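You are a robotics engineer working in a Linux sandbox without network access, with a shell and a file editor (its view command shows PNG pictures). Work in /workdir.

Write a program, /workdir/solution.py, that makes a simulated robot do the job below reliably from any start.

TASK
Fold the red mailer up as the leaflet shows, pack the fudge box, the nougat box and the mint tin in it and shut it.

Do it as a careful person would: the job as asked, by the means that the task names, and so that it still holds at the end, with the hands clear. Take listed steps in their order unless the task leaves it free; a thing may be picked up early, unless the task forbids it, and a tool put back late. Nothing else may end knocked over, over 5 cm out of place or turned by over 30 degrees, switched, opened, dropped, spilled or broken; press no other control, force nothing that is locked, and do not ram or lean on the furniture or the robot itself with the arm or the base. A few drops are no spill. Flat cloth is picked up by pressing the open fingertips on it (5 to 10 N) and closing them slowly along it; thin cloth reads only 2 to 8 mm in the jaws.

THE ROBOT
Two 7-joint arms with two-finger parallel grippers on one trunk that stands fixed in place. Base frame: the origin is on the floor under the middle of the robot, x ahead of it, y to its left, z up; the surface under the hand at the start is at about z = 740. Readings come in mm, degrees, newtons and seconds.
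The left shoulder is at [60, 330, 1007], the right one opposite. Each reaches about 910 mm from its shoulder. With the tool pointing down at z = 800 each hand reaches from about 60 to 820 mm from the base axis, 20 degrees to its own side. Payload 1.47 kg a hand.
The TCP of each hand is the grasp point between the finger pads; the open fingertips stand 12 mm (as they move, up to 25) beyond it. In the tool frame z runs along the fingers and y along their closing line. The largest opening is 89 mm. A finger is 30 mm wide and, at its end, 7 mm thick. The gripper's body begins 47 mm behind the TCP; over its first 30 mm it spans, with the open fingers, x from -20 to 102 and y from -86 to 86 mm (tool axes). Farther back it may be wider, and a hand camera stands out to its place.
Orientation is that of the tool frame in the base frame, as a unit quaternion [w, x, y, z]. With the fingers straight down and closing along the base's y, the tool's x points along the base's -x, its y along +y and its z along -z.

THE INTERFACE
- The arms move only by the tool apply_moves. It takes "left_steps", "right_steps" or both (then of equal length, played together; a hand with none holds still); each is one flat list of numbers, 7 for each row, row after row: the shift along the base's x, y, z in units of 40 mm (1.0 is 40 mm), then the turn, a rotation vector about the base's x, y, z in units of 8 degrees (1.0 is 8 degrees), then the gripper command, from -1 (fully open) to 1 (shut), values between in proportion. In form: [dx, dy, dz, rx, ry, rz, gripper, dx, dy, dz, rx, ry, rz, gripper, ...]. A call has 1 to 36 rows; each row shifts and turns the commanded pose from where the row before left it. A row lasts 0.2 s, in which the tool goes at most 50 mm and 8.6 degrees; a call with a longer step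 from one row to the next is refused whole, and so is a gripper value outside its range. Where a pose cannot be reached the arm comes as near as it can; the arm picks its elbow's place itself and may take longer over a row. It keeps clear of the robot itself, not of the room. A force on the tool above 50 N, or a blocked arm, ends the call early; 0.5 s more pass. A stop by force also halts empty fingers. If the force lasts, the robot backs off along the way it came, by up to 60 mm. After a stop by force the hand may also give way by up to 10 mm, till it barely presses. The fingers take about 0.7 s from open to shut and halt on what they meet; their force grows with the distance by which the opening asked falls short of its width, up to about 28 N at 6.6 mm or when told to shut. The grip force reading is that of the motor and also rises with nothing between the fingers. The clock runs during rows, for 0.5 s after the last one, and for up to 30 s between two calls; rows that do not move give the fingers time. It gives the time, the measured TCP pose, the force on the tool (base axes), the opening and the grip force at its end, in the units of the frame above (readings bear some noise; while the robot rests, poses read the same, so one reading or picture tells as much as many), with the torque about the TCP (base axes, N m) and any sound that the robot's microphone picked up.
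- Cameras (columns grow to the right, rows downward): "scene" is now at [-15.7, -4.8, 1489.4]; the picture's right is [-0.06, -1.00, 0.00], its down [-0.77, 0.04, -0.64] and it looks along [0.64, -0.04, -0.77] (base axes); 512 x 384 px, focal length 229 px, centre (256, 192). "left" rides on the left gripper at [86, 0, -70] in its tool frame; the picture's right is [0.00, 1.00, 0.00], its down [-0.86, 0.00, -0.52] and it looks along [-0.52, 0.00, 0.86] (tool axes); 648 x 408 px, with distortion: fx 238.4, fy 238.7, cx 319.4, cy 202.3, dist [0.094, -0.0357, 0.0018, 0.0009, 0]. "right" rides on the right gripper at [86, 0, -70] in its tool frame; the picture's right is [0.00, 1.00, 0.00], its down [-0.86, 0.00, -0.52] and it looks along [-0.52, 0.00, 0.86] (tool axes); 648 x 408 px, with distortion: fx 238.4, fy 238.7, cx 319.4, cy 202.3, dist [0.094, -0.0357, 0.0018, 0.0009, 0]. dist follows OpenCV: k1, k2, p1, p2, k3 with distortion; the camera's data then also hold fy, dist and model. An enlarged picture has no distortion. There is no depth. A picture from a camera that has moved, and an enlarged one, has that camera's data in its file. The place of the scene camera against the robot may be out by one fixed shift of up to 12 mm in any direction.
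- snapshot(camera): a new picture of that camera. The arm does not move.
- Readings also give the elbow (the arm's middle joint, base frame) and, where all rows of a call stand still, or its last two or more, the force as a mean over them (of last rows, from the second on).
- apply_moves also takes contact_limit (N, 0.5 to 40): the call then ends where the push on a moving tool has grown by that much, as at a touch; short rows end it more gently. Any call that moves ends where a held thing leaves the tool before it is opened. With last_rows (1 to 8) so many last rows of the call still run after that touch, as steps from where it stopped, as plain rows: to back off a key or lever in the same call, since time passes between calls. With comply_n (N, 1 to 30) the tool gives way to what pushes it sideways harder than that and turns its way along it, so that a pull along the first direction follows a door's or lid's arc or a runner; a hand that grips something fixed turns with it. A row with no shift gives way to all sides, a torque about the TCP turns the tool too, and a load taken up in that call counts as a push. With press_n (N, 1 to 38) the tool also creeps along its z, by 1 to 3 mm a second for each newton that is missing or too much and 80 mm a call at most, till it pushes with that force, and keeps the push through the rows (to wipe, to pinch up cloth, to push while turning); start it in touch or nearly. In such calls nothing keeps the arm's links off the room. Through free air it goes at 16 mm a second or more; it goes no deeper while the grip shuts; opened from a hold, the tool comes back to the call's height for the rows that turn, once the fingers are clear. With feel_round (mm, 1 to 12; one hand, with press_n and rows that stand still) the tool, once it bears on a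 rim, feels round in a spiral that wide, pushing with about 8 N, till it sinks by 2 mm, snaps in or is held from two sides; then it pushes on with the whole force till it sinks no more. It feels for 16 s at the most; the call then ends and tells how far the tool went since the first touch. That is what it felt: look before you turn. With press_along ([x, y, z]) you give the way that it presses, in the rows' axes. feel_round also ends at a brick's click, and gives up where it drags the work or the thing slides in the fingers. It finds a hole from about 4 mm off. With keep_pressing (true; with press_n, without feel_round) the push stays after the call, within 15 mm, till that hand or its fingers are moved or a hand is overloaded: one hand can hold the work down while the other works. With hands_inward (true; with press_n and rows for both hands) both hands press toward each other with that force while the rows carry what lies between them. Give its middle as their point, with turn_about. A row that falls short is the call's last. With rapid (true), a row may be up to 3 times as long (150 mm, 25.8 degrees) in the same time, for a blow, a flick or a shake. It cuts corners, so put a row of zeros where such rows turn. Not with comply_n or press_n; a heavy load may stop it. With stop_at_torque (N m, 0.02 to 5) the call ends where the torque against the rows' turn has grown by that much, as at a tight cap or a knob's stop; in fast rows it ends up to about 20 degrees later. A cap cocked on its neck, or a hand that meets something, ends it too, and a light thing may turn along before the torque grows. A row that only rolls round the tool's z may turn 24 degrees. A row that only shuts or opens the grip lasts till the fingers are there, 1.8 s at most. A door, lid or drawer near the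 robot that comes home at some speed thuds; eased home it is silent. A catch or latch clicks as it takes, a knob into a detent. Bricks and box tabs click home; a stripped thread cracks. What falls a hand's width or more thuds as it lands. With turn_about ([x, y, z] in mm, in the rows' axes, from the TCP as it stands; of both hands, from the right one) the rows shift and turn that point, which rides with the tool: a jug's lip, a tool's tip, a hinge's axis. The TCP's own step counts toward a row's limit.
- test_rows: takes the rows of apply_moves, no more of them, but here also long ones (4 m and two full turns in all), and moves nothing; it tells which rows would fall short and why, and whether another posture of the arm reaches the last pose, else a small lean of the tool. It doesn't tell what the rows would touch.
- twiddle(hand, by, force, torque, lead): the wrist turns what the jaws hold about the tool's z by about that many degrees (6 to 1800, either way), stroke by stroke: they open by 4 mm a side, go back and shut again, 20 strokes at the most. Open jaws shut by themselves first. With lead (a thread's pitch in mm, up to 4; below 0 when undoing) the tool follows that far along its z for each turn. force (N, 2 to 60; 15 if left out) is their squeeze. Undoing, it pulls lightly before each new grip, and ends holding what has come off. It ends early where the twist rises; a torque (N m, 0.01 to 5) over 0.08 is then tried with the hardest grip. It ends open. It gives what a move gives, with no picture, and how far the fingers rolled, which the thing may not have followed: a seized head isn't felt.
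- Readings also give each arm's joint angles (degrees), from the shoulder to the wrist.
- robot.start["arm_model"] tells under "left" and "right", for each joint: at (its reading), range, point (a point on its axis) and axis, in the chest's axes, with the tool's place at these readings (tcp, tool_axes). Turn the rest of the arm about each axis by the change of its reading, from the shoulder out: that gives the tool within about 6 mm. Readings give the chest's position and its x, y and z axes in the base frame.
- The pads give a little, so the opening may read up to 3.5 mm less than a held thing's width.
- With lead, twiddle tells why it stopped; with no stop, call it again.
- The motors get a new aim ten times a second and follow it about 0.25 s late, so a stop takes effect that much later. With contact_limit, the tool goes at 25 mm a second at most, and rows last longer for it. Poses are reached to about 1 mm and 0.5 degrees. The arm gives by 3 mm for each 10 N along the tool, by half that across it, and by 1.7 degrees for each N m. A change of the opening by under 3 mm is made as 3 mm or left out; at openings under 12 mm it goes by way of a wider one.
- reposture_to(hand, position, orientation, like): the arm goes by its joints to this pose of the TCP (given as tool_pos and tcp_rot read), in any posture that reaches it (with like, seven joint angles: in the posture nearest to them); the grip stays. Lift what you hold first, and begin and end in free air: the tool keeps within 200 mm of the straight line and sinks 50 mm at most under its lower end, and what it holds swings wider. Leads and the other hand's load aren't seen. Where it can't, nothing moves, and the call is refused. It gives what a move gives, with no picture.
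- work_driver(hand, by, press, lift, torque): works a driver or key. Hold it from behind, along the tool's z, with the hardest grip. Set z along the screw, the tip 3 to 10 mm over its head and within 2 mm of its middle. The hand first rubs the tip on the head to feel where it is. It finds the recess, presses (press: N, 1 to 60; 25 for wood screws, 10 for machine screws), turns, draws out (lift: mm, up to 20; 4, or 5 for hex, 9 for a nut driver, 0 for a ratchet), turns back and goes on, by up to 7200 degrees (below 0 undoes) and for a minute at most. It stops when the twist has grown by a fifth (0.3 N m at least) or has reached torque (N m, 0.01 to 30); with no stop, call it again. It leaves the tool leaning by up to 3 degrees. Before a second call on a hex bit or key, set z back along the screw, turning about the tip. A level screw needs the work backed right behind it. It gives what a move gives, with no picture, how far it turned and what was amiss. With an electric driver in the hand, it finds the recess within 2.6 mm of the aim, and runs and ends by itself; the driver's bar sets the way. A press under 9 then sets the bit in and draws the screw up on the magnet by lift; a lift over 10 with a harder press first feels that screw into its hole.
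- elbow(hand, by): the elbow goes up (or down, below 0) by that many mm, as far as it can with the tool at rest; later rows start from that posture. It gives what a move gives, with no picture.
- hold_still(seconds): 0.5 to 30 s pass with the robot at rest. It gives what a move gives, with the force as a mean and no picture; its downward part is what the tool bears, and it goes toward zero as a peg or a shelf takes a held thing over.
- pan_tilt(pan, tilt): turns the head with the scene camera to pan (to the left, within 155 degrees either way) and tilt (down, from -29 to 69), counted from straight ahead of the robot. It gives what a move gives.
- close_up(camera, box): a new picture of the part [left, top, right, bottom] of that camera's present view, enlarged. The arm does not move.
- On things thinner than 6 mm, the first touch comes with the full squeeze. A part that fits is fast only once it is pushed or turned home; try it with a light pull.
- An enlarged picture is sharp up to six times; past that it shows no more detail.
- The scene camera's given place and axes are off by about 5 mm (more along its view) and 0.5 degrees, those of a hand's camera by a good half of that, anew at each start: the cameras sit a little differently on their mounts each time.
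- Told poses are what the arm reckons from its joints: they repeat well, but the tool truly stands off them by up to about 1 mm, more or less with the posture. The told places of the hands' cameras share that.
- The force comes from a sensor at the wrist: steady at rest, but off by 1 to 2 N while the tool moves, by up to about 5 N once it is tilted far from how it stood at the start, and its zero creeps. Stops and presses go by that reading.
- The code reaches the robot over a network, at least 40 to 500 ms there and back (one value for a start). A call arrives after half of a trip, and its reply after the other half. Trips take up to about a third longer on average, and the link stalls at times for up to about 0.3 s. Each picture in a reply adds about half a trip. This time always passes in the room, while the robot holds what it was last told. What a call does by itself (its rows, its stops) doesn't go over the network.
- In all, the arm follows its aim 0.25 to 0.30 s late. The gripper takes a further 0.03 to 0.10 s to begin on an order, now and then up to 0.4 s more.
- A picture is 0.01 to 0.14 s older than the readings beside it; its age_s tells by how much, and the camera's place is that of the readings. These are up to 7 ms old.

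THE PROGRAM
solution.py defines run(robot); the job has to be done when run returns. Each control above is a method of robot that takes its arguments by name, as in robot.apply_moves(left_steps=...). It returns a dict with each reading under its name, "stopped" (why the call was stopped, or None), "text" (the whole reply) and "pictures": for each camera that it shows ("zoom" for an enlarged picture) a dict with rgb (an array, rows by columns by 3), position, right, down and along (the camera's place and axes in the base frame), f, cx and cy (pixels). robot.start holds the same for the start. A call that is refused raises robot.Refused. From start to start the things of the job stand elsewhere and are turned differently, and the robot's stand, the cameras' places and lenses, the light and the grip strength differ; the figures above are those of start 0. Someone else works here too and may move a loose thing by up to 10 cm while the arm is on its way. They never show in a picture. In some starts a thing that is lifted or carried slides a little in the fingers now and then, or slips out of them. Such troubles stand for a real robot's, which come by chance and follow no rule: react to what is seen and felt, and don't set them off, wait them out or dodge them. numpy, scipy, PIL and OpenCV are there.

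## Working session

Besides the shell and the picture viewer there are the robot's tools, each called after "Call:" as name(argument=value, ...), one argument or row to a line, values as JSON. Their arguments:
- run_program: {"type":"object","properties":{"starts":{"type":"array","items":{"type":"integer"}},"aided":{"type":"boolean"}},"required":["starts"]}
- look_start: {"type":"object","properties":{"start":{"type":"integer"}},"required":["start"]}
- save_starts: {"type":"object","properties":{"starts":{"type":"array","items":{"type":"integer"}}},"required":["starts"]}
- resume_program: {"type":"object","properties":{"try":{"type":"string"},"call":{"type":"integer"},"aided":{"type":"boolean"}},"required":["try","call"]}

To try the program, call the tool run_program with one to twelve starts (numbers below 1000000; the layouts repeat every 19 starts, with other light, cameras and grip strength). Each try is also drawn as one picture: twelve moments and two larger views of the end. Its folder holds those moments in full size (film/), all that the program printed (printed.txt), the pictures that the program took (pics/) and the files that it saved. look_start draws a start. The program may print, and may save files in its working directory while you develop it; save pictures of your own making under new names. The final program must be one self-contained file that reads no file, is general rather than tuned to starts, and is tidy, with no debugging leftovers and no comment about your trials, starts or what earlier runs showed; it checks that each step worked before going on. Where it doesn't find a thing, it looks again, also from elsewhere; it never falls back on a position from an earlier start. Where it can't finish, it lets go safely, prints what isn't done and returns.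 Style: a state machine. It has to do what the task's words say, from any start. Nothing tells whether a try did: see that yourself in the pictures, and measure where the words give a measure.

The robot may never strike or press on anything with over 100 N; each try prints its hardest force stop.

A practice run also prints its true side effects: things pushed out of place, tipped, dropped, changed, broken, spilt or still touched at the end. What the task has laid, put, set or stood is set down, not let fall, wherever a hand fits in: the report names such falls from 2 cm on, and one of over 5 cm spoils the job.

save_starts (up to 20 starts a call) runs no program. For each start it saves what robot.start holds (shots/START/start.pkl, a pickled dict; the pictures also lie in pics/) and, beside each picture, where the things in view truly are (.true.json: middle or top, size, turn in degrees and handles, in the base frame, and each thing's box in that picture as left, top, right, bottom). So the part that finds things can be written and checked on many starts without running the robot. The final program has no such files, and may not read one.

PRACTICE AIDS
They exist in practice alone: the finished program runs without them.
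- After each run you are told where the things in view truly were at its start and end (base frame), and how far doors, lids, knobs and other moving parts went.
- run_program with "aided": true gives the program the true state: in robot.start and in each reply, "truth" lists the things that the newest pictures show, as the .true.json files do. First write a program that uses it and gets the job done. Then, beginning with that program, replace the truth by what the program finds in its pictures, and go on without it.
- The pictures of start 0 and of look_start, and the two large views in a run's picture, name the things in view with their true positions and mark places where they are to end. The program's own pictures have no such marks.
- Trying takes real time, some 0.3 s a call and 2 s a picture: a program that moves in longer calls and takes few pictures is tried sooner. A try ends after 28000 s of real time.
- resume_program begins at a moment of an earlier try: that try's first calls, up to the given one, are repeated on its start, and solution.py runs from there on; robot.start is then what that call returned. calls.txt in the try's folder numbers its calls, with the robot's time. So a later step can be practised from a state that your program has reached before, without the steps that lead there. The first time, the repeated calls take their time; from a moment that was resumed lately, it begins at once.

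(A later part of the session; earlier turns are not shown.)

Call:
run_program(
  starts=[19,21,22,30,33,34,36,37,23,29],
  aided=true,
)

```text
start 19: the program ran to its end; ended at 758 s after 375 calls; force stops 0; side effects: none; picture: runs/050_start19/film.png
truly, at the start (base frame, mm): red mailer middle [551.0, -67.0, 741.0], turned -79.0 degrees; fudge box middle [526.0, -341.0, 750.0], turned -114.0 degrees; red mailer inside top [555.0, -67.0, 743.0], turned -79.0 degrees; nougat box middle [617.0, 229.0, 749.0], turned -164.0 degrees; mint tin middle [662.0, -312.0, 749.0], turned -104.0 degrees; red mailer left inner wall middle [515.0, 110.0, 741.0], turned to -0.0 degrees (shut 90.0, open 0.0); red mailer left wall top middle [521.0, 80.0, 741.0], turned to -0.0 degrees (shut 90.0, open 0.0); red mailer left front ear middle [457.0, 21.0, 741.0], turned to -0.0 degrees (shut 90.0, open 0.0); red mailer left outer wall middle [527.0, 48.0, 741.0], turned to -0.0 degrees (shut 90.0, open 0.0); red mailer left back ear middle [602.0, 50.0, 741.0], turned to 0.0 degrees (shut 90.0, open 0.0); red mailer front wall middle [477.0, -82.0, 741.0], turned to 0.0 degrees (shut 90.0, open 0.0); red mailer right front ear middle [499.0, -185.0, 741.0], turned to -0.0 degrees (shut 90.0, open 0.0); red mailer left lid wing middle [677.0, 58.0, 741.0], turned to 0.0 degrees (shut 90.0, open 0.0); red mailer back wall middle [625.0, -52.0, 741.0], turned to -0.0 degrees (shut 90.0, open 0.0); red mailer right wall top middle [581.0, -214.0, 741.0], turned to -0.0 degrees (shut 90.0, open 0.0); red mailer right outer wall middle [574.0, -182.0, 741.0], turned to -0.0 degrees (shut 90.0, open 0.0)
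truly, at the end (base frame, mm): red mailer left wall top middle [483.0, 49.0, 799.0], turned to 94.1 degrees (shut 90.0, open 0.0); red mailer right wall top middle [487.0, -122.0, 799.0], turned to 94.1 degrees (shut 90.0, open 0.0); red mailer left outer wall middle [483.0, 52.0, 771.0], turned to 89.5 degrees (shut 90.0, open 0.0); red mailer right outer wall middle [487.0, -125.0, 771.0], turned to 89.5 degrees (shut 90.0, open 0.0); red mailer left inner wall middle [484.0, 45.0, 771.0], turned to 85.2 degrees (shut 90.0, open 0.0); red mailer right lid wing middle [489.0, -112.0, 777.0], turned to 93.1 degrees (shut 90.0, open 0.0); red mailer right inner wall middle [487.0, -118.0, 771.0], turned to 85.2 degrees (shut 90.0, open 0.0); red mailer left lid wing middle [485.0, 38.0, 777.0], turned to 96.9 degrees (shut 90.0, open 0.0); red mailer lid middle [486.0, -37.0, 797.0], turned to 91.5 degrees (shut 90.0, open 0.0); red mailer front wall middle [438.0, -38.0, 770.0], turned to 89.2 degrees (shut 90.0, open 0.0); red mailer tuck flap middle [441.0, -38.0, 770.0], turned to 88.0 degrees (shut 90.0, open 0.0); red mailer back wall middle [531.0, -35.0, 771.0], turned to 91.2 degrees (shut 90.0, open 0.0)
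truly, parts that move: red mailer left inner wall turns from 90 (shut) to 0 (open) degrees: -0 at the start, -0 to 109.2 on the way, 85.2 at the end; red mailer left wall top turns from 90 (shut) to 0 (open) degrees: -0 at the start, -0.3 to 99.4 on the way, 94.1 at the end; red mailer left front ear turns from 90 (shut) to 0 (open) degrees: -0 at the start, -4.3 to 148 on the way, 89.4 at the end; red mailer left outer wall turns from 90 (shut) to 0 (open) degrees: -0 at the start, -0.1 to 90.5 on the way, 89.5 at the end; red mailer left back ear turns from 90 (shut) to 0 (open) degrees: 0 at the start, -27.9 to 145.5 on the way, 89.4 at the end; red mailer front wall turns from 90 (shut) to 0 (open) degrees: 0 at the start, 0 to 136.8 on the way, 89.2 at the end; red mailer right front ear turns from 90 (shut) to 0 (open) degrees: -0 at the start, -4.3 to 150.9 on the way, 89.4 at the end; red mailer left lid wing turns from 90 (shut) to 0 (open) degrees: 0 at the start, -0.2 to 167.9 on the way, 96.9 at the end
The mailer is folded, packed and shut.

start 21: the program ran to its end; ended at 800 s after 371 calls; force stops 0; side effects: none; picture: runs/050_start21/film.png
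truly, at the start (base frame, mm): red mailer middle [613.0, 40.0, 741.0], turned -122.0 degrees; fudge box middle [615.0, -322.0, 750.0], turned -95.0 degrees; red mailer inside top [617.0, 38.0, 743.0], turned -122.0 degrees; nougat box middle [646.0, 319.0, 749.0], turned -166.0 degrees; mint tin middle [688.0, -303.0, 749.0], turned -104.0 degrees; red mailer front wall middle [550.0, 80.0, 741.0], turned to 0.0 degrees (shut 90.0, open 0.0); red mailer right front ear middle [495.0, -9.0, 741.0], turned to -0.0 degrees (shut 90.0, open 0.0); red mailer left front ear middle [607.0, 168.0, 741.0], turned to -0.0 degrees (shut 90.0, open 0.0); red mailer right outer wall middle [550.0, -59.0, 741.0], turned to -0.0 degrees (shut 90.0, open 0.0); red mailer left outer wall middle [676.0, 139.0, 741.0], turned to -0.0 degrees (shut 90.0, open 0.0); red mailer right wall top middle [533.0, -86.0, 741.0], turned to -0.0 degrees (shut 90.0, open 0.0); red mailer left wall top middle [694.0, 167.0, 741.0], turned to -0.0 degrees (shut 90.0, open 0.0); red mailer right inner wall middle [516.0, -113.0, 741.0], turned to 0.0 degrees (shut 90.0, open 0.0); red mailer left inner wall middle [711.0, 193.0, 741.0], turned to -0.0 degrees (shut 90.0, open 0.0); red mailer back wall middle [677.0, 0.0, 741.0], turned to -0.0 degrees (shut 90.0, open 0.0); red mailer right back ear middle [619.0, -88.0, 741.0], turned to 0.0 degrees (shut 90.0, open 0.0)
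truly, at the end (base frame, mm): red mailer right wall top middle [523.0, -89.0, 799.0], turned to 94.0 degrees (shut 90.0, open 0.0); red mailer left wall top middle [532.0, 81.0, 799.0], turned to 94.3 degrees (shut 90.0, open 0.0); red mailer right outer wall middle [523.0, -93.0, 771.0], turned to 89.5 degrees (shut 90.0, open 0.0); red mailer left outer wall middle [532.0, 84.0, 771.0], turned to 89.5 degrees (shut 90.0, open 0.0); red mailer right inner wall middle [523.0, -86.0, 771.0], turned to 85.3 degrees (shut 90.0, open 0.0); red mailer right lid wing middle [525.0, -79.0, 777.0], turned to 97.1 degrees (shut 90.0, open 0.0); red mailer left lid wing middle [533.0, 71.0, 777.0], turned to 93.4 degrees (shut 90.0, open 0.0); red mailer left inner wall middle [532.0, 77.0, 771.0], turned to 85.0 degrees (shut 90.0, open 0.0); red mailer lid middle [528.0, -4.0, 797.0], turned to 91.5 degrees (shut 90.0, open 0.0); red mailer front wall middle [481.0, -2.0, 770.0], turned to 89.2 degrees (shut 90.0, open 0.0); red mailer tuck flap middle [484.0, -2.0, 770.0], turned to 88.1 degrees (shut 90.0, open 0.0); red mailer back wall middle [574.0, -7.0, 771.0], turned to 91.2 degrees (shut 90.0, open 0.0)
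truly, parts that move: red mailer front wall turns from 90 (shut) to 0 (open) degrees: 0 at the start, 0 to 134.1 on the way, 89.2 at the end; red mailer right front ear turns from 90 (shut) to 0 (open) degrees: -0 at the start, -0.1 to 149.5 on the way, 89.4 at the end; red mailer left front ear turns from 90 (shut) to 0 (open) degrees: -0 at the start, -0.1 to 151.2 on the way, 89.4 at the end; red mailer right outer wall turns from 90 (shut) to 0 (open) degrees: -0 at the start, -0 to 90.5 on the way, 89.5 at the end; red mailer left outer wall turns from 90 (shut) to 0 (open) degrees: -0 at the start, -0 to 90.4 on the way, 89.5 at the end; red mailer right wall top turns from 90 (shut) to 0 (open) degrees: -0 at the start, -0.3 to 97.8 on the way, 94 at the end; red mailer left wall top turns from 90 (shut) to 0 (open) degrees: -0 at the start, -0.1 to 98.4 on the way, 94.3 at the end; red mailer right inner wall turns from 90 (shut) to 0 (open) degrees: 0 at the start, 0 to 108.8 on the way, 85.3 at the end
The mailer is folded, packed and shut.

start 22: the program ran to its end; ended at 774 s after 383 calls; force stops 0; side effects: none; picture: runs/050_start22/film.png
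truly, at the start (base frame, mm): red mailer middle [573.0, -34.0, 741.0], turned -70.0 degrees; fudge box middle [535.0, -343.0, 750.0], turned -77.0 degrees; red mailer inside top [576.0, -32.0, 743.0], turned -70.0 degrees; nougat box middle [594.0, 241.0, 749.0], turned 24.0 degrees; mint tin middle [649.0, -315.0, 749.0], turned -87.0 degrees; red mailer left inner wall middle [511.0, 137.0, 741.0], turned to -0.0 degrees (shut 90.0, open 0.0); red mailer left wall top middle [521.0, 107.0, 741.0], turned to -0.0 degrees (shut 90.0, open 0.0); red mailer left front ear middle [467.0, 40.0, 741.0], turned to -0.0 degrees (shut 90.0, open 0.0); red mailer left outer wall middle [532.0, 77.0, 741.0], turned to -0.0 degrees (shut 90.0, open 0.0); red mailer left back ear middle [606.0, 90.0, 741.0], turned to 0.0 degrees (shut 90.0, open 0.0); red mailer front wall middle [502.0, -59.0, 741.0], turned to 0.0 degrees (shut 90.0, open 0.0); red mailer left lid wing middle [679.0, 109.0, 741.0], turned to 0.0 degrees (shut 90.0, open 0.0); red mailer back wall middle [644.0, -8.0, 741.0], turned to -0.0 degrees (shut 90.0, open 0.0); red mailer right front ear middle [539.0, -157.0, 741.0], turned to -0.0 degrees (shut 90.0, open 0.0); red mailer lid middle [713.0, 18.0, 741.0], turned to -0.0 degrees (shut 90.0, open 0.0); red mailer right outer wall middle [613.0, -144.0, 741.0], turned to -0.0 degrees (shut 90.0, open 0.0)
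truly, at the end (base frame, mm): red mailer left wall top middle [476.0, 52.0, 799.0], turned to 94.2 degrees (shut 90.0, open 0.0); red mailer right wall top middle [484.0, -118.0, 799.0], turned to 94.2 degrees (shut 90.0, open 0.0); red mailer left outer wall middle [476.0, 55.0, 771.0], turned to 89.5 degrees (shut 90.0, open 0.0); red mailer right outer wall middle [484.0, -122.0, 771.0], turned to 89.5 degrees (shut 90.0, open 0.0); red mailer left inner wall middle [476.0, 48.0, 771.0], turned to 85.1 degrees (shut 90.0, open 0.0); red mailer left lid wing middle [478.0, 41.0, 777.0], turned to 97.4 degrees (shut 90.0, open 0.0); red mailer right inner wall middle [484.0, -115.0, 771.0], turned to 85.1 degrees (shut 90.0, open 0.0); red mailer right lid wing middle [485.0, -108.0, 777.0], turned to 95.1 degrees (shut 90.0, open 0.0); red mailer lid middle [480.0, -33.0, 797.0], turned to 91.5 degrees (shut 90.0, open 0.0); red mailer front wall middle [433.0, -35.0, 770.0], turned to 89.2 degrees (shut 90.0, open 0.0); red mailer tuck flap middle [436.0, -35.0, 770.0], turned to 88.1 degrees (shut 90.0, open 0.0); red mailer back wall middle [526.0, -31.0, 771.0], turned to 91.2 degrees (shut 90.0, open 0.0)
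truly, parts that move: red mailer left inner wall turns from 90 (shut) to 0 (open) degrees: -0 at the start, -0 to 104.9 on the way, 85.1 at the end; red mailer left wall top turns from 90 (shut) to 0 (open) degrees: -0 at the start, -0.2 to 99.4 on the way, 94.2 at the end; red mailer left front ear turns from 90 (shut) to 0 (open) degrees: -0 at the start, -0.7 to 150.3 on the way, 89.4 at the end; red mailer left outer wall turns from 90 (shut) to 0 (open) degrees: -0 at the start, -0.2 to 90.4 on the way, 89.5 at the end; red mailer left back ear turns from 90 (shut) to 0 (open) degrees: 0 at the start, -29.6 to 148.3 on the way, 89.4 at the end; red mailer front wall turns from 90 (shut) to 0 (open) degrees: 0 at the start, 0 to 134.5 on the way, 89.2 at the end; red mailer left lid wing turns from 90 (shut) to 0 (open) degrees: 0 at the start, -0.2 to 167.5 on the way, 97.4 at the end; red mailer back wall turns from 90 (shut) to 0 (open) degrees: -0 at the start, -1 to 148.8 on the way, 91.2 at the end
The mailer is folded, packed and shut.

start 30: the program ran to its end; ended at 740 s after 391 calls; force stops 0; side effects: none; picture: runs/050_start30/film.png
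truly, at the start (base frame, mm): red mailer middle [409.0, 70.0, 741.0], turned -67.0 degrees; fudge box middle [411.0, -196.0, 750.0], turned -106.0 degrees; red mailer inside top [413.0, 71.0, 743.0], turned -67.0 degrees; nougat box middle [438.0, 388.0, 749.0], turned 122.0 degrees; mint tin middle [487.0, -202.0, 749.0], turned -96.0 degrees; red mailer left back ear middle [436.0, 195.0, 741.0], turned to 0.0 degrees (shut 90.0, open 0.0); red mailer left lid wing middle [508.0, 218.0, 741.0], turned to 0.0 degrees (shut 90.0, open 0.0); red mailer back wall middle [479.0, 99.0, 741.0], turned to -0.0 degrees (shut 90.0, open 0.0); red mailer left outer wall middle [363.0, 178.0, 741.0], turned to -0.0 degrees (shut 90.0, open 0.0); red mailer lid middle [547.0, 128.0, 741.0], turned to -0.0 degrees (shut 90.0, open 0.0); red mailer left wall top middle [351.0, 208.0, 741.0], turned to -0.0 degrees (shut 90.0, open 0.0); red mailer right inner wall middle [479.0, -98.0, 741.0], turned to -0.0 degrees (shut 90.0, open 0.0); red mailer left inner wall middle [339.0, 237.0, 741.0], turned to -0.0 degrees (shut 90.0, open 0.0); red mailer right wall top middle [467.0, -69.0, 741.0], turned to -0.0 degrees (shut 90.0, open 0.0); red mailer tuck flap middle [611.0, 155.0, 741.0], turned to -0.0 degrees (shut 90.0, open 0.0); red mailer right front ear middle [382.0, -56.0, 741.0], turned to -0.0 degrees (shut 90.0, open 0.0)
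truly, at the end (base frame, mm): red mailer left wall top middle [465.0, 180.0, 799.0], turned to 94.2 degrees (shut 90.0, open 0.0); red mailer right wall top middle [465.0, 9.0, 799.0], turned to 94.1 degrees (shut 90.0, open 0.0); red mailer left outer wall middle [465.0, 183.0, 771.0], turned to 89.5 degrees (shut 90.0, open 0.0); red mailer right outer wall middle [465.0, 6.0, 771.0], turned to 89.5 degrees (shut 90.0, open 0.0); red mailer left lid wing middle [467.0, 170.0, 777.0], turned to 93.1 degrees (shut 90.0, open 0.0); red mailer left inner wall middle [465.0, 176.0, 771.0], turned to 85.1 degrees (shut 90.0, open 0.0); red mailer right lid wing middle [467.0, 19.0, 777.0], turned to 94.1 degrees (shut 90.0, open 0.0); red mailer right inner wall middle [465.0, 13.0, 771.0], turned to 85.2 degrees (shut 90.0, open 0.0); red mailer lid middle [465.0, 94.0, 797.0], turned to 91.5 degrees (shut 90.0, open 0.0); red mailer front wall middle [418.0, 94.0, 770.0], turned to 89.2 degrees (shut 90.0, open 0.0); red mailer tuck flap middle [421.0, 94.0, 770.0], turned to 88.0 degrees (shut 90.0, open 0.0); red mailer back wall middle [511.0, 95.0, 771.0], turned to 91.2 degrees (shut 90.0, open 0.0); mailer leaflet middle [785.0, 73.0, 873.0], turned -87.0 degrees
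truly, parts that move: red mailer left back ear turns from 90 (shut) to 0 (open) degrees: 0 at the start, -37.3 to 149.3 on the way, 89.4 at the end; red mailer left lid wing turns from 90 (shut) to 0 (open) degrees: 0 at the start, -0.1 to 159.7 on the way, 93.1 at the end; red mailer back wall turns from 90 (shut) to 0 (open) degrees: -0 at the start, -1.1 to 150.6 on the way, 91.2 at the end; red mailer left outer wall turns from 90 (shut) to 0 (open) degrees: -0 at the start, -0 to 90.4 on the way, 89.5 at the end; red mailer lid turns from 90 (shut) to 0 (open) degrees: -0 at the start, -0.6 to 91.5 on the way, 91.5 at the end; red mailer left wall top turns from 90 (shut) to 0 (open) degrees: -0 at the start, -0 to 99.1 on the way, 94.2 at the end; red mailer right inner wall turns from 90 (shut) to 0 (open) degrees: -0 at the start, -0 to 108.9 on the way, 85.2 at the end; red mailer left inner wall turns from 90 (shut) to 0 (open) degrees: -0 at the start, -0 to 100.1 on the way, 85.1 at the end
The mailer is folded, packed and shut.

start 33: the program ran to its end; ended at 741 s after 398 calls; force stops 0; side effects: none; picture: runs/050_start33/film.png
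truly, at the start (base frame, mm): red mailer middle [504.0, 36.0, 741.0], turned -57.0 degrees; fudge box middle [441.0, -323.0, 750.0], turned -105.0 degrees; red mailer inside top [508.0, 38.0, 743.0], turned -57.0 degrees; nougat box middle [512.0, 300.0, 749.0], turned -103.0 degrees; mint tin middle [557.0, -292.0, 749.0], turned -65.0 degrees; red mailer left wall top middle [422.0, 161.0, 741.0], turned to -0.0 degrees (shut 90.0, open 0.0); red mailer left outer wall middle [440.0, 134.0, 741.0], turned to -0.0 degrees (shut 90.0, open 0.0); red mailer left inner wall middle [405.0, 187.0, 741.0], turned to -0.0 degrees (shut 90.0, open 0.0); red mailer left back ear middle [508.0, 164.0, 741.0], turned to 0.0 degrees (shut 90.0, open 0.0); red mailer left front ear middle [385.0, 83.0, 741.0], turned to -0.0 degrees (shut 90.0, open 0.0); red mailer left lid wing middle [575.0, 199.0, 741.0], turned to 0.0 degrees (shut 90.0, open 0.0); red mailer back wall middle [568.0, 77.0, 741.0], turned to -0.0 degrees (shut 90.0, open 0.0); red mailer front wall middle [442.0, -6.0, 741.0], turned to 0.0 degrees (shut 90.0, open 0.0); red mailer right front ear middle [501.0, -93.0, 741.0], turned to -0.0 degrees (shut 90.0, open 0.0); red mailer lid middle [629.0, 118.0, 741.0], turned to -0.0 degrees (shut 90.0, open 0.0); red mailer right wall top middle [587.0, -89.0, 741.0], turned to -0.0 degrees (shut 90.0, open 0.0)
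truly, at the end (base frame, mm): red mailer left wall top middle [443.0, 84.0, 799.0], turned to 94.2 degrees (shut 90.0, open 0.0); red mailer right wall top middle [442.0, -86.0, 799.0], turned to 94.1 degrees (shut 90.0, open 0.0); red mailer left outer wall middle [443.0, 88.0, 771.0], turned to 89.5 degrees (shut 90.0, open 0.0); red mailer right outer wall middle [442.0, -89.0, 771.0], turned to 89.5 degrees (shut 90.0, open 0.0); red mailer left lid wing middle [445.0, 75.0, 777.0], turned to 94.4 degrees (shut 90.0, open 0.0); red mailer left inner wall middle [443.0, 81.0, 771.0], turned to 85.1 degrees (shut 90.0, open 0.0); red mailer right lid wing middle [444.0, -76.0, 777.0], turned to 94.2 degrees (shut 90.0, open 0.0); red mailer right inner wall middle [442.0, -82.0, 771.0], turned to 85.2 degrees (shut 90.0, open 0.0); red mailer lid middle [443.0, -1.0, 797.0], turned to 91.5 degrees (shut 90.0, open 0.0); red mailer front wall middle [396.0, 0.0, 770.0], turned to 89.2 degrees (shut 90.0, open 0.0); red mailer tuck flap middle [399.0, 0.0, 770.0], turned to 88.0 degrees (shut 90.0, open 0.0); red mailer back wall middle [488.0, -1.0, 771.0], turned to 91.2 degrees (shut 90.0, open 0.0)
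truly, parts that move: red mailer left wall top turns from 90 (shut) to 0 (open) degrees: -0 at the start, -0 to 99.4 on the way, 94.2 at the end; red mailer left outer wall turns from 90 (shut) to 0 (open) degrees: -0 at the start, -0 to 90.4 on the way, 89.5 at the end; red mailer left inner wall turns from 90 (shut) to 0 (open) degrees: -0 at the start, -0 to 109.5 on the way, 85.1 at the end; red mailer left back ear turns from 90 (shut) to 0 (open) degrees: 0 at the start, -35 to 146.8 on the way, 89.4 at the end; red mailer left front ear turns from 90 (shut) to 0 (open) degrees: -0 at the start, -2.7 to 151.5 on the way, 89.4 at the end; red mailer left lid wing turns from 90 (shut) to 0 (open) degrees: 0 at the start, -0.4 to 162.7 on the way, 94.4 at the end; red mailer back wall turns from 90 (shut) to 0 (open) degrees: -0 at the start, -1 to 150.1 on the way, 91.2 at the end; red mailer front wall turns from 90 (shut) to 0 (open) degrees: 0 at the start, 0 to 135.8 on the way, 89.2 at the end
The mailer is folded, packed and shut.

start 34: the program ran to its end; ended at 846 s after 384 calls; force stops 0; side effects: none; picture: runs/050_start34/film.png
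truly, at the start (base frame, mm): red mailer middle [551.0, 105.0, 741.0], turned -57.0 degrees; fudge box middle [531.0, -244.0, 750.0], turned -72.0 degrees; red mailer inside top [555.0, 107.0, 743.0], turned -57.0 degrees; nougat box middle [610.0, 345.0, 749.0], turned -167.0 degrees; mint tin middle [626.0, -243.0, 749.0], turned -71.0 degrees; red mailer left inner wall middle [453.0, 258.0, 741.0], turned to -0.0 degrees (shut 90.0, open 0.0); red mailer left wall top middle [470.0, 231.0, 741.0], turned to -0.0 degrees (shut 90.0, open 0.0); red mailer left front ear middle [432.0, 154.0, 741.0], turned to -0.0 degrees (shut 90.0, open 0.0); red mailer left outer wall middle [488.0, 204.0, 741.0], turned to -0.0 degrees (shut 90.0, open 0.0); red mailer left back ear middle [557.0, 234.0, 741.0], turned to 0.0 degrees (shut 90.0, open 0.0); red mailer front wall middle [488.0, 65.0, 741.0], turned to 0.0 degrees (shut 90.0, open 0.0); red mailer right front ear middle [546.0, -23.0, 741.0], turned to -0.0 degrees (shut 90.0, open 0.0); red mailer back wall middle [615.0, 146.0, 741.0], turned to -0.0 degrees (shut 90.0, open 0.0); red mailer left lid wing middle [624.0, 268.0, 741.0], turned to 0.0 degrees (shut 90.0, open 0.0); red mailer lid middle [677.0, 186.0, 741.0], turned to -0.0 degrees (shut 90.0, open 0.0); red mailer right inner wall middle [649.0, -47.0, 741.0], turned to -0.0 degrees (shut 90.0, open 0.0)
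truly, at the end (base frame, mm): red mailer left wall top middle [491.0, 139.0, 799.0], turned to 94.1 degrees (shut 90.0, open 0.0); red mailer right wall top middle [489.0, -31.0, 799.0], turned to 93.9 degrees (shut 90.0, open 0.0); red mailer left outer wall middle [491.0, 142.0, 771.0], turned to 89.5 degrees (shut 90.0, open 0.0); red mailer right outer wall middle [489.0, -35.0, 771.0], turned to 89.5 degrees (shut 90.0, open 0.0); red mailer left inner wall middle [491.0, 135.0, 771.0], turned to 85.2 degrees (shut 90.0, open 0.0); red mailer left lid wing middle [492.0, 129.0, 777.0], turned to 94.5 degrees (shut 90.0, open 0.0); red mailer right inner wall middle [489.0, -28.0, 771.0], turned to 85.4 degrees (shut 90.0, open 0.0); red mailer right lid wing middle [491.0, -21.0, 777.0], turned to 95.7 degrees (shut 90.0, open 0.0); red mailer lid middle [490.0, 54.0, 797.0], turned to 91.5 degrees (shut 90.0, open 0.0); red mailer front wall middle [443.0, 54.0, 770.0], turned to 89.2 degrees (shut 90.0, open 0.0); red mailer tuck flap middle [446.0, 54.0, 770.0], turned to 88.1 degrees (shut 90.0, open 0.0); red mailer back wall middle [536.0, 53.0, 771.0], turned to 91.2 degrees (shut 90.0, open 0.0)
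truly, parts that move: red mailer left inner wall turns from 90 (shut) to 0 (open) degrees: -0 at the start, -0 to 109.6 on the way, 85.2 at the end; red mailer left wall top turns from 90 (shut) to 0 (open) degrees: -0 at the start, -0 to 99.4 on the way, 94.1 at the end; red mailer left front ear turns from 90 (shut) to 0 (open) degrees: -0 at the start, -3.9 to 147.8 on the way, 89.4 at the end; red mailer left outer wall turns from 90 (shut) to 0 (open) degrees: -0 at the start, -0 to 90.4 on the way, 89.5 at the end; red mailer left back ear turns from 90 (shut) to 0 (open) degrees: 0 at the start, -27.8 to 146.6 on the way, 89.4 at the end; red mailer front wall turns from 90 (shut) to 0 (open) degrees: 0 at the start, 0 to 136.6 on the way, 89.2 at the end; red mailer right front ear turns from 90 (shut) to 0 (open) degrees: -0 at the start, -3.9 to 150 on the way, 89.4 at the end; red mailer back wall turns from 90 (shut) to 0 (open) degrees: -0 at the start, -1.1 to 148.2 on the way, 91.2 at the end
The mailer is folded, packed and shut.

start 36: the program ran to its end; ended at 732 s after 398 calls; force stops 0; side effects: none; picture: runs/050_start36/film.png
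truly, at the start (base frame, mm): red mailer middle [422.0, -78.0, 741.0], turned -117.0 degrees; fudge box middle [371.0, -323.0, 750.0], turned -124.0 degrees; red mailer inside top [426.0, -80.0, 743.0], turned -117.0 degrees; nougat box middle [479.0, 314.0, 749.0], turned -9.0 degrees; mint tin middle [464.0, -312.0, 749.0], turned -68.0 degrees; red mailer left inner wall middle [505.0, 83.0, 741.0], turned to -0.0 degrees (shut 90.0, open 0.0); red mailer left wall top middle [490.0, 55.0, 741.0], turned to -0.0 degrees (shut 90.0, open 0.0); red mailer left front ear middle [404.0, 49.0, 741.0], turned to -0.0 degrees (shut 90.0, open 0.0); red mailer left outer wall middle [476.0, 26.0, 741.0], turned to -0.0 degrees (shut 90.0, open 0.0); red mailer left back ear middle [536.0, -18.0, 741.0], turned to 0.0 degrees (shut 90.0, open 0.0); red mailer right wall top middle [354.0, -212.0, 741.0], turned to -0.0 degrees (shut 90.0, open 0.0); red mailer right inner wall middle [339.0, -240.0, 741.0], turned to -0.0 degrees (shut 90.0, open 0.0); red mailer right back ear middle [440.0, -205.0, 741.0], turned to 0.0 degrees (shut 90.0, open 0.0); red mailer right outer wall middle [369.0, -183.0, 741.0], turned to -0.0 degrees (shut 90.0, open 0.0); red mailer front wall middle [355.0, -44.0, 741.0], turned to 0.0 degrees (shut 90.0, open 0.0); red mailer right lid wing middle [510.0, -233.0, 741.0], turned to 0.0 degrees (shut 90.0, open 0.0)
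truly, at the end (base frame, mm): red mailer right wall top middle [439.0, -89.0, 799.0], turned to 94.1 degrees (shut 90.0, open 0.0); red mailer left wall top middle [442.0, 82.0, 799.0], turned to 94.2 degrees (shut 90.0, open 0.0); red mailer right outer wall middle [439.0, -92.0, 771.0], turned to 89.5 degrees (shut 90.0, open 0.0); red mailer left outer wall middle [442.0, 85.0, 771.0], turned to 89.5 degrees (shut 90.0, open 0.0); red mailer right inner wall middle [439.0, -85.0, 771.0], turned to 85.2 degrees (shut 90.0, open 0.0); red mailer left lid wing middle [444.0, 72.0, 777.0], turned to 93.6 degrees (shut 90.0, open 0.0); red mailer left inner wall middle [442.0, 78.0, 771.0], turned to 85.1 degrees (shut 90.0, open 0.0); red mailer right lid wing middle [441.0, -78.0, 777.0], turned to 96.7 degrees (shut 90.0, open 0.0); red mailer lid middle [441.0, -4.0, 797.0], turned to 91.5 degrees (shut 90.0, open 0.0); red mailer front wall middle [394.0, -3.0, 770.0], turned to 89.2 degrees (shut 90.0, open 0.0); red mailer tuck flap middle [397.0, -3.0, 770.0], turned to 88.1 degrees (shut 90.0, open 0.0); red mailer back wall middle [486.0, -4.0, 771.0], turned to 91.2 degrees (shut 90.0, open 0.0); mailer leaflet middle [805.0, 20.0, 873.0], turned -100.0 degrees
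truly, parts that move: red mailer left inner wall turns from 90 (shut) to 0 (open) degrees: -0 at the start, -0 to 108.6 on the way, 85.1 at the end; red mailer left wall top turns from 90 (shut) to 0 (open) degrees: -0 at the start, -0 to 98.6 on the way, 94.2 at the end; red mailer left front ear turns from 90 (shut) to 0 (open) degrees: -0 at the start, -3.7 to 149 on the way, 89.4 at the end; red mailer left outer wall turns from 90 (shut) to 0 (open) degrees: -0 at the start, -0 to 90.4 on the way, 89.5 at the end; red mailer left back ear turns from 90 (shut) to 0 (open) degrees: 0 at the start, -37.6 to 147.3 on the way, 89.4 at the end; red mailer right wall top turns from 90 (shut) to 0 (open) degrees: -0 at the start, -0.4 to 99.1 on the way, 94.1 at the end; red mailer right inner wall turns from 90 (shut) to 0 (open) degrees: -0 at the start, -0 to 109.5 on the way, 85.2 at the end; red mailer right back ear turns from 90 (shut) to 0 (open) degrees: 0 at the start, -37.6 to 154.4 on the way, 89.4 at the end
The mailer is folded, packed and shut.

start 37: the program ran to its end; ended at 825 s after 379 calls; force stops 0; side effects: none; picture: runs/050_start37/film.png
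truly, at the start (base frame, mm): red mailer middle [518.0, 126.0, 741.0], turned -64.0 degrees; fudge box middle [493.0, -278.0, 750.0], turned -96.0 degrees; red mailer inside top [522.0, 128.0, 743.0], turned -64.0 degrees; nougat box middle [550.0, 365.0, 749.0], turned 1.0 degrees; mint tin middle [575.0, -260.0, 749.0], turned -102.0 degrees; red mailer left wall top middle [454.0, 261.0, 741.0], turned to -0.0 degrees (shut 90.0, open 0.0); red mailer left outer wall middle [468.0, 232.0, 741.0], turned to -0.0 degrees (shut 90.0, open 0.0); red mailer left inner wall middle [440.0, 290.0, 741.0], turned to -0.0 degrees (shut 90.0, open 0.0); red mailer left back ear middle [540.0, 253.0, 741.0], turned to 0.0 degrees (shut 90.0, open 0.0); red mailer left front ear middle [406.0, 189.0, 741.0], turned to -0.0 degrees (shut 90.0, open 0.0); red mailer left lid wing middle [611.0, 279.0, 741.0], turned to 0.0 degrees (shut 90.0, open 0.0); red mailer back wall middle [587.0, 159.0, 741.0], turned to -0.0 degrees (shut 90.0, open 0.0); red mailer front wall middle [451.0, 94.0, 741.0], turned to 0.0 degrees (shut 90.0, open 0.0); red mailer right front ear middle [497.0, 0.0, 741.0], turned to -0.0 degrees (shut 90.0, open 0.0); red mailer lid middle [653.0, 191.0, 741.0], turned to -0.0 degrees (shut 90.0, open 0.0); red mailer right inner wall middle [597.0, -37.0, 741.0], turned to -0.0 degrees (shut 90.0, open 0.0)
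truly, at the end (base frame, mm): red mailer right wall top middle [439.0, -54.0, 799.0], turned to 94.1 degrees (shut 90.0, open 0.0); red mailer left wall top middle [448.0, 116.0, 799.0], turned to 94.2 degrees (shut 90.0, open 0.0); red mailer right outer wall middle [438.0, -58.0, 771.0], turned to 89.5 degrees (shut 90.0, open 0.0); red mailer left outer wall middle [449.0, 119.0, 771.0], turned to 89.5 degrees (shut 90.0, open 0.0); red mailer right inner wall middle [439.0, -51.0, 771.0], turned to 85.2 degrees (shut 90.0, open 0.0); red mailer right lid wing middle [441.0, -43.0, 777.0], turned to 98.6 degrees (shut 90.0, open 0.0); red mailer left inner wall middle [448.0, 112.0, 771.0], turned to 85.1 degrees (shut 90.0, open 0.0); red mailer left lid wing middle [449.0, 106.0, 777.0], turned to 94.6 degrees (shut 90.0, open 0.0); red mailer lid middle [444.0, 31.0, 797.0], turned to 91.5 degrees (shut 90.0, open 0.0); red mailer front wall middle [397.0, 33.0, 770.0], turned to 89.2 degrees (shut 90.0, open 0.0); red mailer tuck flap middle [400.0, 33.0, 770.0], turned to 88.1 degrees (shut 90.0, open 0.0); red mailer back wall middle [489.0, 28.0, 771.0], turned to 91.2 degrees (shut 90.0, open 0.0)
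truly, parts that move: red mailer left wall top turns from 90 (shut) to 0 (open) degrees: -0 at the start, -0 to 99.4 on the way, 94.2 at the end; red mailer left outer wall turns from 90 (shut) to 0 (open) degrees: -0 at the start, -0 to 90.5 on the way, 89.5 at the end; red mailer left inner wall turns from 90 (shut) to 0 (open) degrees: -0 at the start, -0 to 100.1 on the way, 85.1 at the end; red mailer left back ear turns from 90 (shut) to 0 (open) degrees: 0 at the start, -35.4 to 146.3 on the way, 89.4 at the end; red mailer left front ear turns from 90 (shut) to 0 (open) degrees: -0 at the start, -2.8 to 148 on the way, 89.4 at the end; red mailer left lid wing turns from 90 (shut) to 0 (open) degrees: 0 at the start, -0.4 to 161.6 on the way, 94.6 at the end; red mailer back wall turns from 90 (shut) to 0 (open) degrees: -0 at the start, -1 to 150.1 on the way, 91.2 at the end; red mailer front wall turns from 90 (shut) to 0 (open) degrees: 0 at the start, 0 to 135.9 on the way, 89.2 at the end
The mailer is folded, packed and shut.

start 23: the program ran to its end; ended at 1015 s after 431 calls; force stops 0; side effects: none; picture: runs/050_start23/film.png
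truly, at the start (base frame, mm): red mailer middle [467.0, -27.0, 741.0], turned -93.0 degrees; fudge box middle [488.0, -294.0, 750.0], turned -120.0 degrees; red mailer inside top [471.0, -28.0, 743.0], turned -93.0 degrees; nougat box middle [579.0, 291.0, 749.0], turned 122.0 degrees; mint tin middle [584.0, -289.0, 749.0], turned -118.0 degrees; red mailer left wall top middle [474.0, 122.0, 741.0], turned to -0.0 degrees (shut 90.0, open 0.0); red mailer left inner wall middle [476.0, 154.0, 741.0], turned to -0.0 degrees (shut 90.0, open 0.0); red mailer left outer wall middle [473.0, 90.0, 741.0], turned to -0.0 degrees (shut 90.0, open 0.0); red mailer left front ear middle [398.0, 81.0, 741.0], turned to -0.0 degrees (shut 90.0, open 0.0); red mailer left back ear middle [546.0, 74.0, 741.0], turned to 0.0 degrees (shut 90.0, open 0.0); red mailer right inner wall middle [458.0, -209.0, 741.0], turned to -0.0 degrees (shut 90.0, open 0.0); red mailer right wall top middle [460.0, -177.0, 741.0], turned to -0.0 degrees (shut 90.0, open 0.0); red mailer right outer wall middle [461.0, -145.0, 741.0], turned to -0.0 degrees (shut 90.0, open 0.0); red mailer right front ear middle [388.0, -129.0, 741.0], turned to -0.0 degrees (shut 90.0, open 0.0); red mailer front wall middle [392.0, -24.0, 741.0], turned to -0.0 degrees (shut 90.0, open 0.0); red mailer back wall middle [543.0, -31.0, 741.0], turned to -0.0 degrees (shut 90.0, open 0.0)
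truly, at the end (base frame, mm): red mailer middle [432.0, -16.0, 742.0], turned -75.0 degrees; fudge box middle [450.0, -56.0, 753.0], turned 16.0 degrees; red mailer left lid wing middle [414.0, 80.0, 818.0], turned to -10.3 degrees (shut 90.0, open 0.0); red mailer left wall top middle [410.0, 66.0, 799.0], turned to 95.0 degrees (shut 90.0, open 0.0); red mailer right wall top middle [454.0, -99.0, 799.0], turned to 94.1 degrees (shut 90.0, open 0.0); red mailer right lid wing middle [450.0, -89.0, 795.0], turned to 94.0 degrees (shut 90.0, open 0.0); red mailer left outer wall middle [410.0, 69.0, 771.0], turned to 89.6 degrees (shut 90.0, open 0.0); red mailer right outer wall middle [454.0, -102.0, 771.0], turned to 89.5 degrees (shut 90.0, open 0.0); red mailer tuck flap middle [393.0, -26.0, 804.0], turned to 101.2 degrees (shut 90.0, open 0.0); red mailer lid middle [438.0, -15.0, 815.0], turned to 72.2 degrees (shut 90.0, open 0.0); red mailer front wall middle [387.0, -28.0, 770.0], turned to 89.7 degrees (shut 90.0, open 0.0); red mailer back wall middle [478.0, -4.0, 771.0], turned to 88.2 degrees (shut 90.0, open 0.0)
truly, parts that move: red mailer left wall top turns from 90 (shut) to 0 (open) degrees: -0 at the start, -0.3 to 99.4 on the way, 95 at the end; red mailer left inner wall turns from 90 (shut) to 0 (open) degrees: -0 at the start, -0 to 109.1 on the way, 85 at the end; red mailer left outer wall turns from 90 (shut) to 0 (open) degrees: -0 at the start, -0.1 to 90.5 on the way, 89.6 at the end; red mailer left front ear turns from 90 (shut) to 0 (open) degrees: -0 at the start, -4.8 to 148.5 on the way, 89.4 at the end; red mailer left back ear turns from 90 (shut) to 0 (open) degrees: 0 at the start, -35.3 to 149.1 on the way, 89.4 at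 the end; red mailer right inner wall turns from 90 (shut) to 0 (open) degrees: -0 at the start, -0.1 to 109.1 on the way, 85.2 at the end; red mailer right wall top turns from 90 (shut) to 0 (open) degrees: -0 at the start, -0.1 to 99.3 on the way, 94.1 at the end; red mailer right outer wall turns from 90 (shut) to 0 (open) degrees: -0 at the start, -0 to 90.5 on the way, 89.5 at the end
fold wings: the left wing stands at 134 degrees
shut lid: the lid stands at 75 degrees
shut lid: the lid stands at 67 degrees
shut lid: the lid stands at 69 degrees
shut lid: the lid stands at 70 degrees
Not done: shut lid and all that follows. The mailer is not shut.

start 29: the program ran to its end; ended at 787 s after 383 calls; force stops 0; side effects: none; picture: runs/050_start29/film.png
truly, at the start (base frame, mm): red mailer middle [569.0, 166.0, 741.0], turned -64.0 degrees; fudge box middle [525.0, -186.0, 750.0], turned -83.0 degrees; red mailer inside top [573.0, 168.0, 743.0], turned -64.0 degrees; nougat box middle [571.0, 409.0, 749.0], turned -44.0 degrees; mint tin middle [630.0, -201.0, 749.0], turned -87.0 degrees; red mailer left front ear middle [457.0, 229.0, 741.0], turned to -0.0 degrees (shut 90.0, open 0.0); red mailer left wall top middle [504.0, 301.0, 741.0], turned to -0.0 degrees (shut 90.0, open 0.0); red mailer left outer wall middle [518.0, 272.0, 741.0], turned to -0.0 degrees (shut 90.0, open 0.0); red mailer left inner wall middle [491.0, 330.0, 741.0], turned to -0.0 degrees (shut 90.0, open 0.0); red mailer front wall middle [501.0, 134.0, 741.0], turned to 0.0 degrees (shut 90.0, open 0.0); red mailer left back ear middle [590.0, 293.0, 741.0], turned to 0.0 degrees (shut 90.0, open 0.0); red mailer back wall middle [637.0,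 199.0, 741.0], turned to -0.0 degrees (shut 90.0, open 0.0); red mailer right front ear middle [548.0, 39.0, 741.0], turned to -0.0 degrees (shut 90.0, open 0.0); red mailer left lid wing middle [661.0, 319.0, 741.0], turned to 0.0 degrees (shut 90.0, open 0.0); red mailer right outer wall middle [620.0, 60.0, 741.0], turned to -0.0 degrees (shut 90.0, open 0.0); red mailer lid middle [704.0, 231.0, 741.0], turned to -0.0 degrees (shut 90.0, open 0.0)
truly, at the end (base frame, mm): red mailer left wall top middle [493.0, 193.0, 799.0], turned to 94.1 degrees (shut 90.0, open 0.0); red mailer right wall top middle [494.0, 23.0, 799.0], turned to 92.5 degrees (shut 90.0, open 0.0); red mailer left outer wall middle [493.0, 197.0, 771.0], turned to 89.5 degrees (shut 90.0, open 0.0); red mailer right outer wall middle [494.0, 20.0, 771.0], turned to 89.5 degrees (shut 90.0, open 0.0); red mailer left lid wing middle [495.0, 184.0, 777.0], turned to 93.7 degrees (shut 90.0, open 0.0); red mailer left inner wall middle [493.0, 190.0, 771.0], turned to 85.2 degrees (shut 90.0, open 0.0); red mailer right inner wall middle [494.0, 27.0, 771.0], turned to 86.8 degrees (shut 90.0, open 0.0); red mailer right lid wing middle [496.0, 33.0, 777.0], turned to 94.9 degrees (shut 90.0, open 0.0); red mailer lid middle [494.0, 108.0, 797.0], turned to 91.5 degrees (shut 90.0, open 0.0); red mailer front wall middle [447.0, 108.0, 770.0], turned to 89.2 degrees (shut 90.0, open 0.0); red mailer tuck flap middle [450.0, 108.0, 770.0], turned to 88.1 degrees (shut 90.0, open 0.0); red mailer back wall middle [539.0, 109.0, 771.0], turned to 91.2 degrees (shut 90.0, open 0.0)
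truly, parts that move: red mailer left front ear turns from 90 (shut) to 0 (open) degrees: -0 at the start, -3.6 to 146.5 on the way, 89.4 at the end; red mailer left wall top turns from 90 (shut) to 0 (open) degrees: -0 at the start, -0 to 99.3 on the way, 94.1 at the end; red mailer left outer wall turns from 90 (shut) to 0 (open) degrees: -0 at the start, -0 to 90.5 on the way, 89.5 at the end; red mailer left inner wall turns from 90 (shut) to 0 (open) degrees: -0 at the start, -0 to 109.9 on the way, 85.2 at the end; red mailer front wall turns from 90 (shut) to 0 (open) degrees: 0 at the start, 0 to 136.4 on the way, 89.2 at the end; red mailer left back ear turns from 90 (shut) to 0 (open) degrees: 0 at the start, -27.8 to 146.7 on the way, 89.4 at the end; red mailer back wall turns from 90 (shut) to 0 (open) degrees: -0 at the start, -0.8 to 148.1 on the way, 91.2 at the end; red mailer right front ear turns from 90 (shut) to 0 (open) degrees: -0 at the start, -3.6 to 145.7 on the way, 89.4 at the end
The mailer is folded, packed and shut.
```

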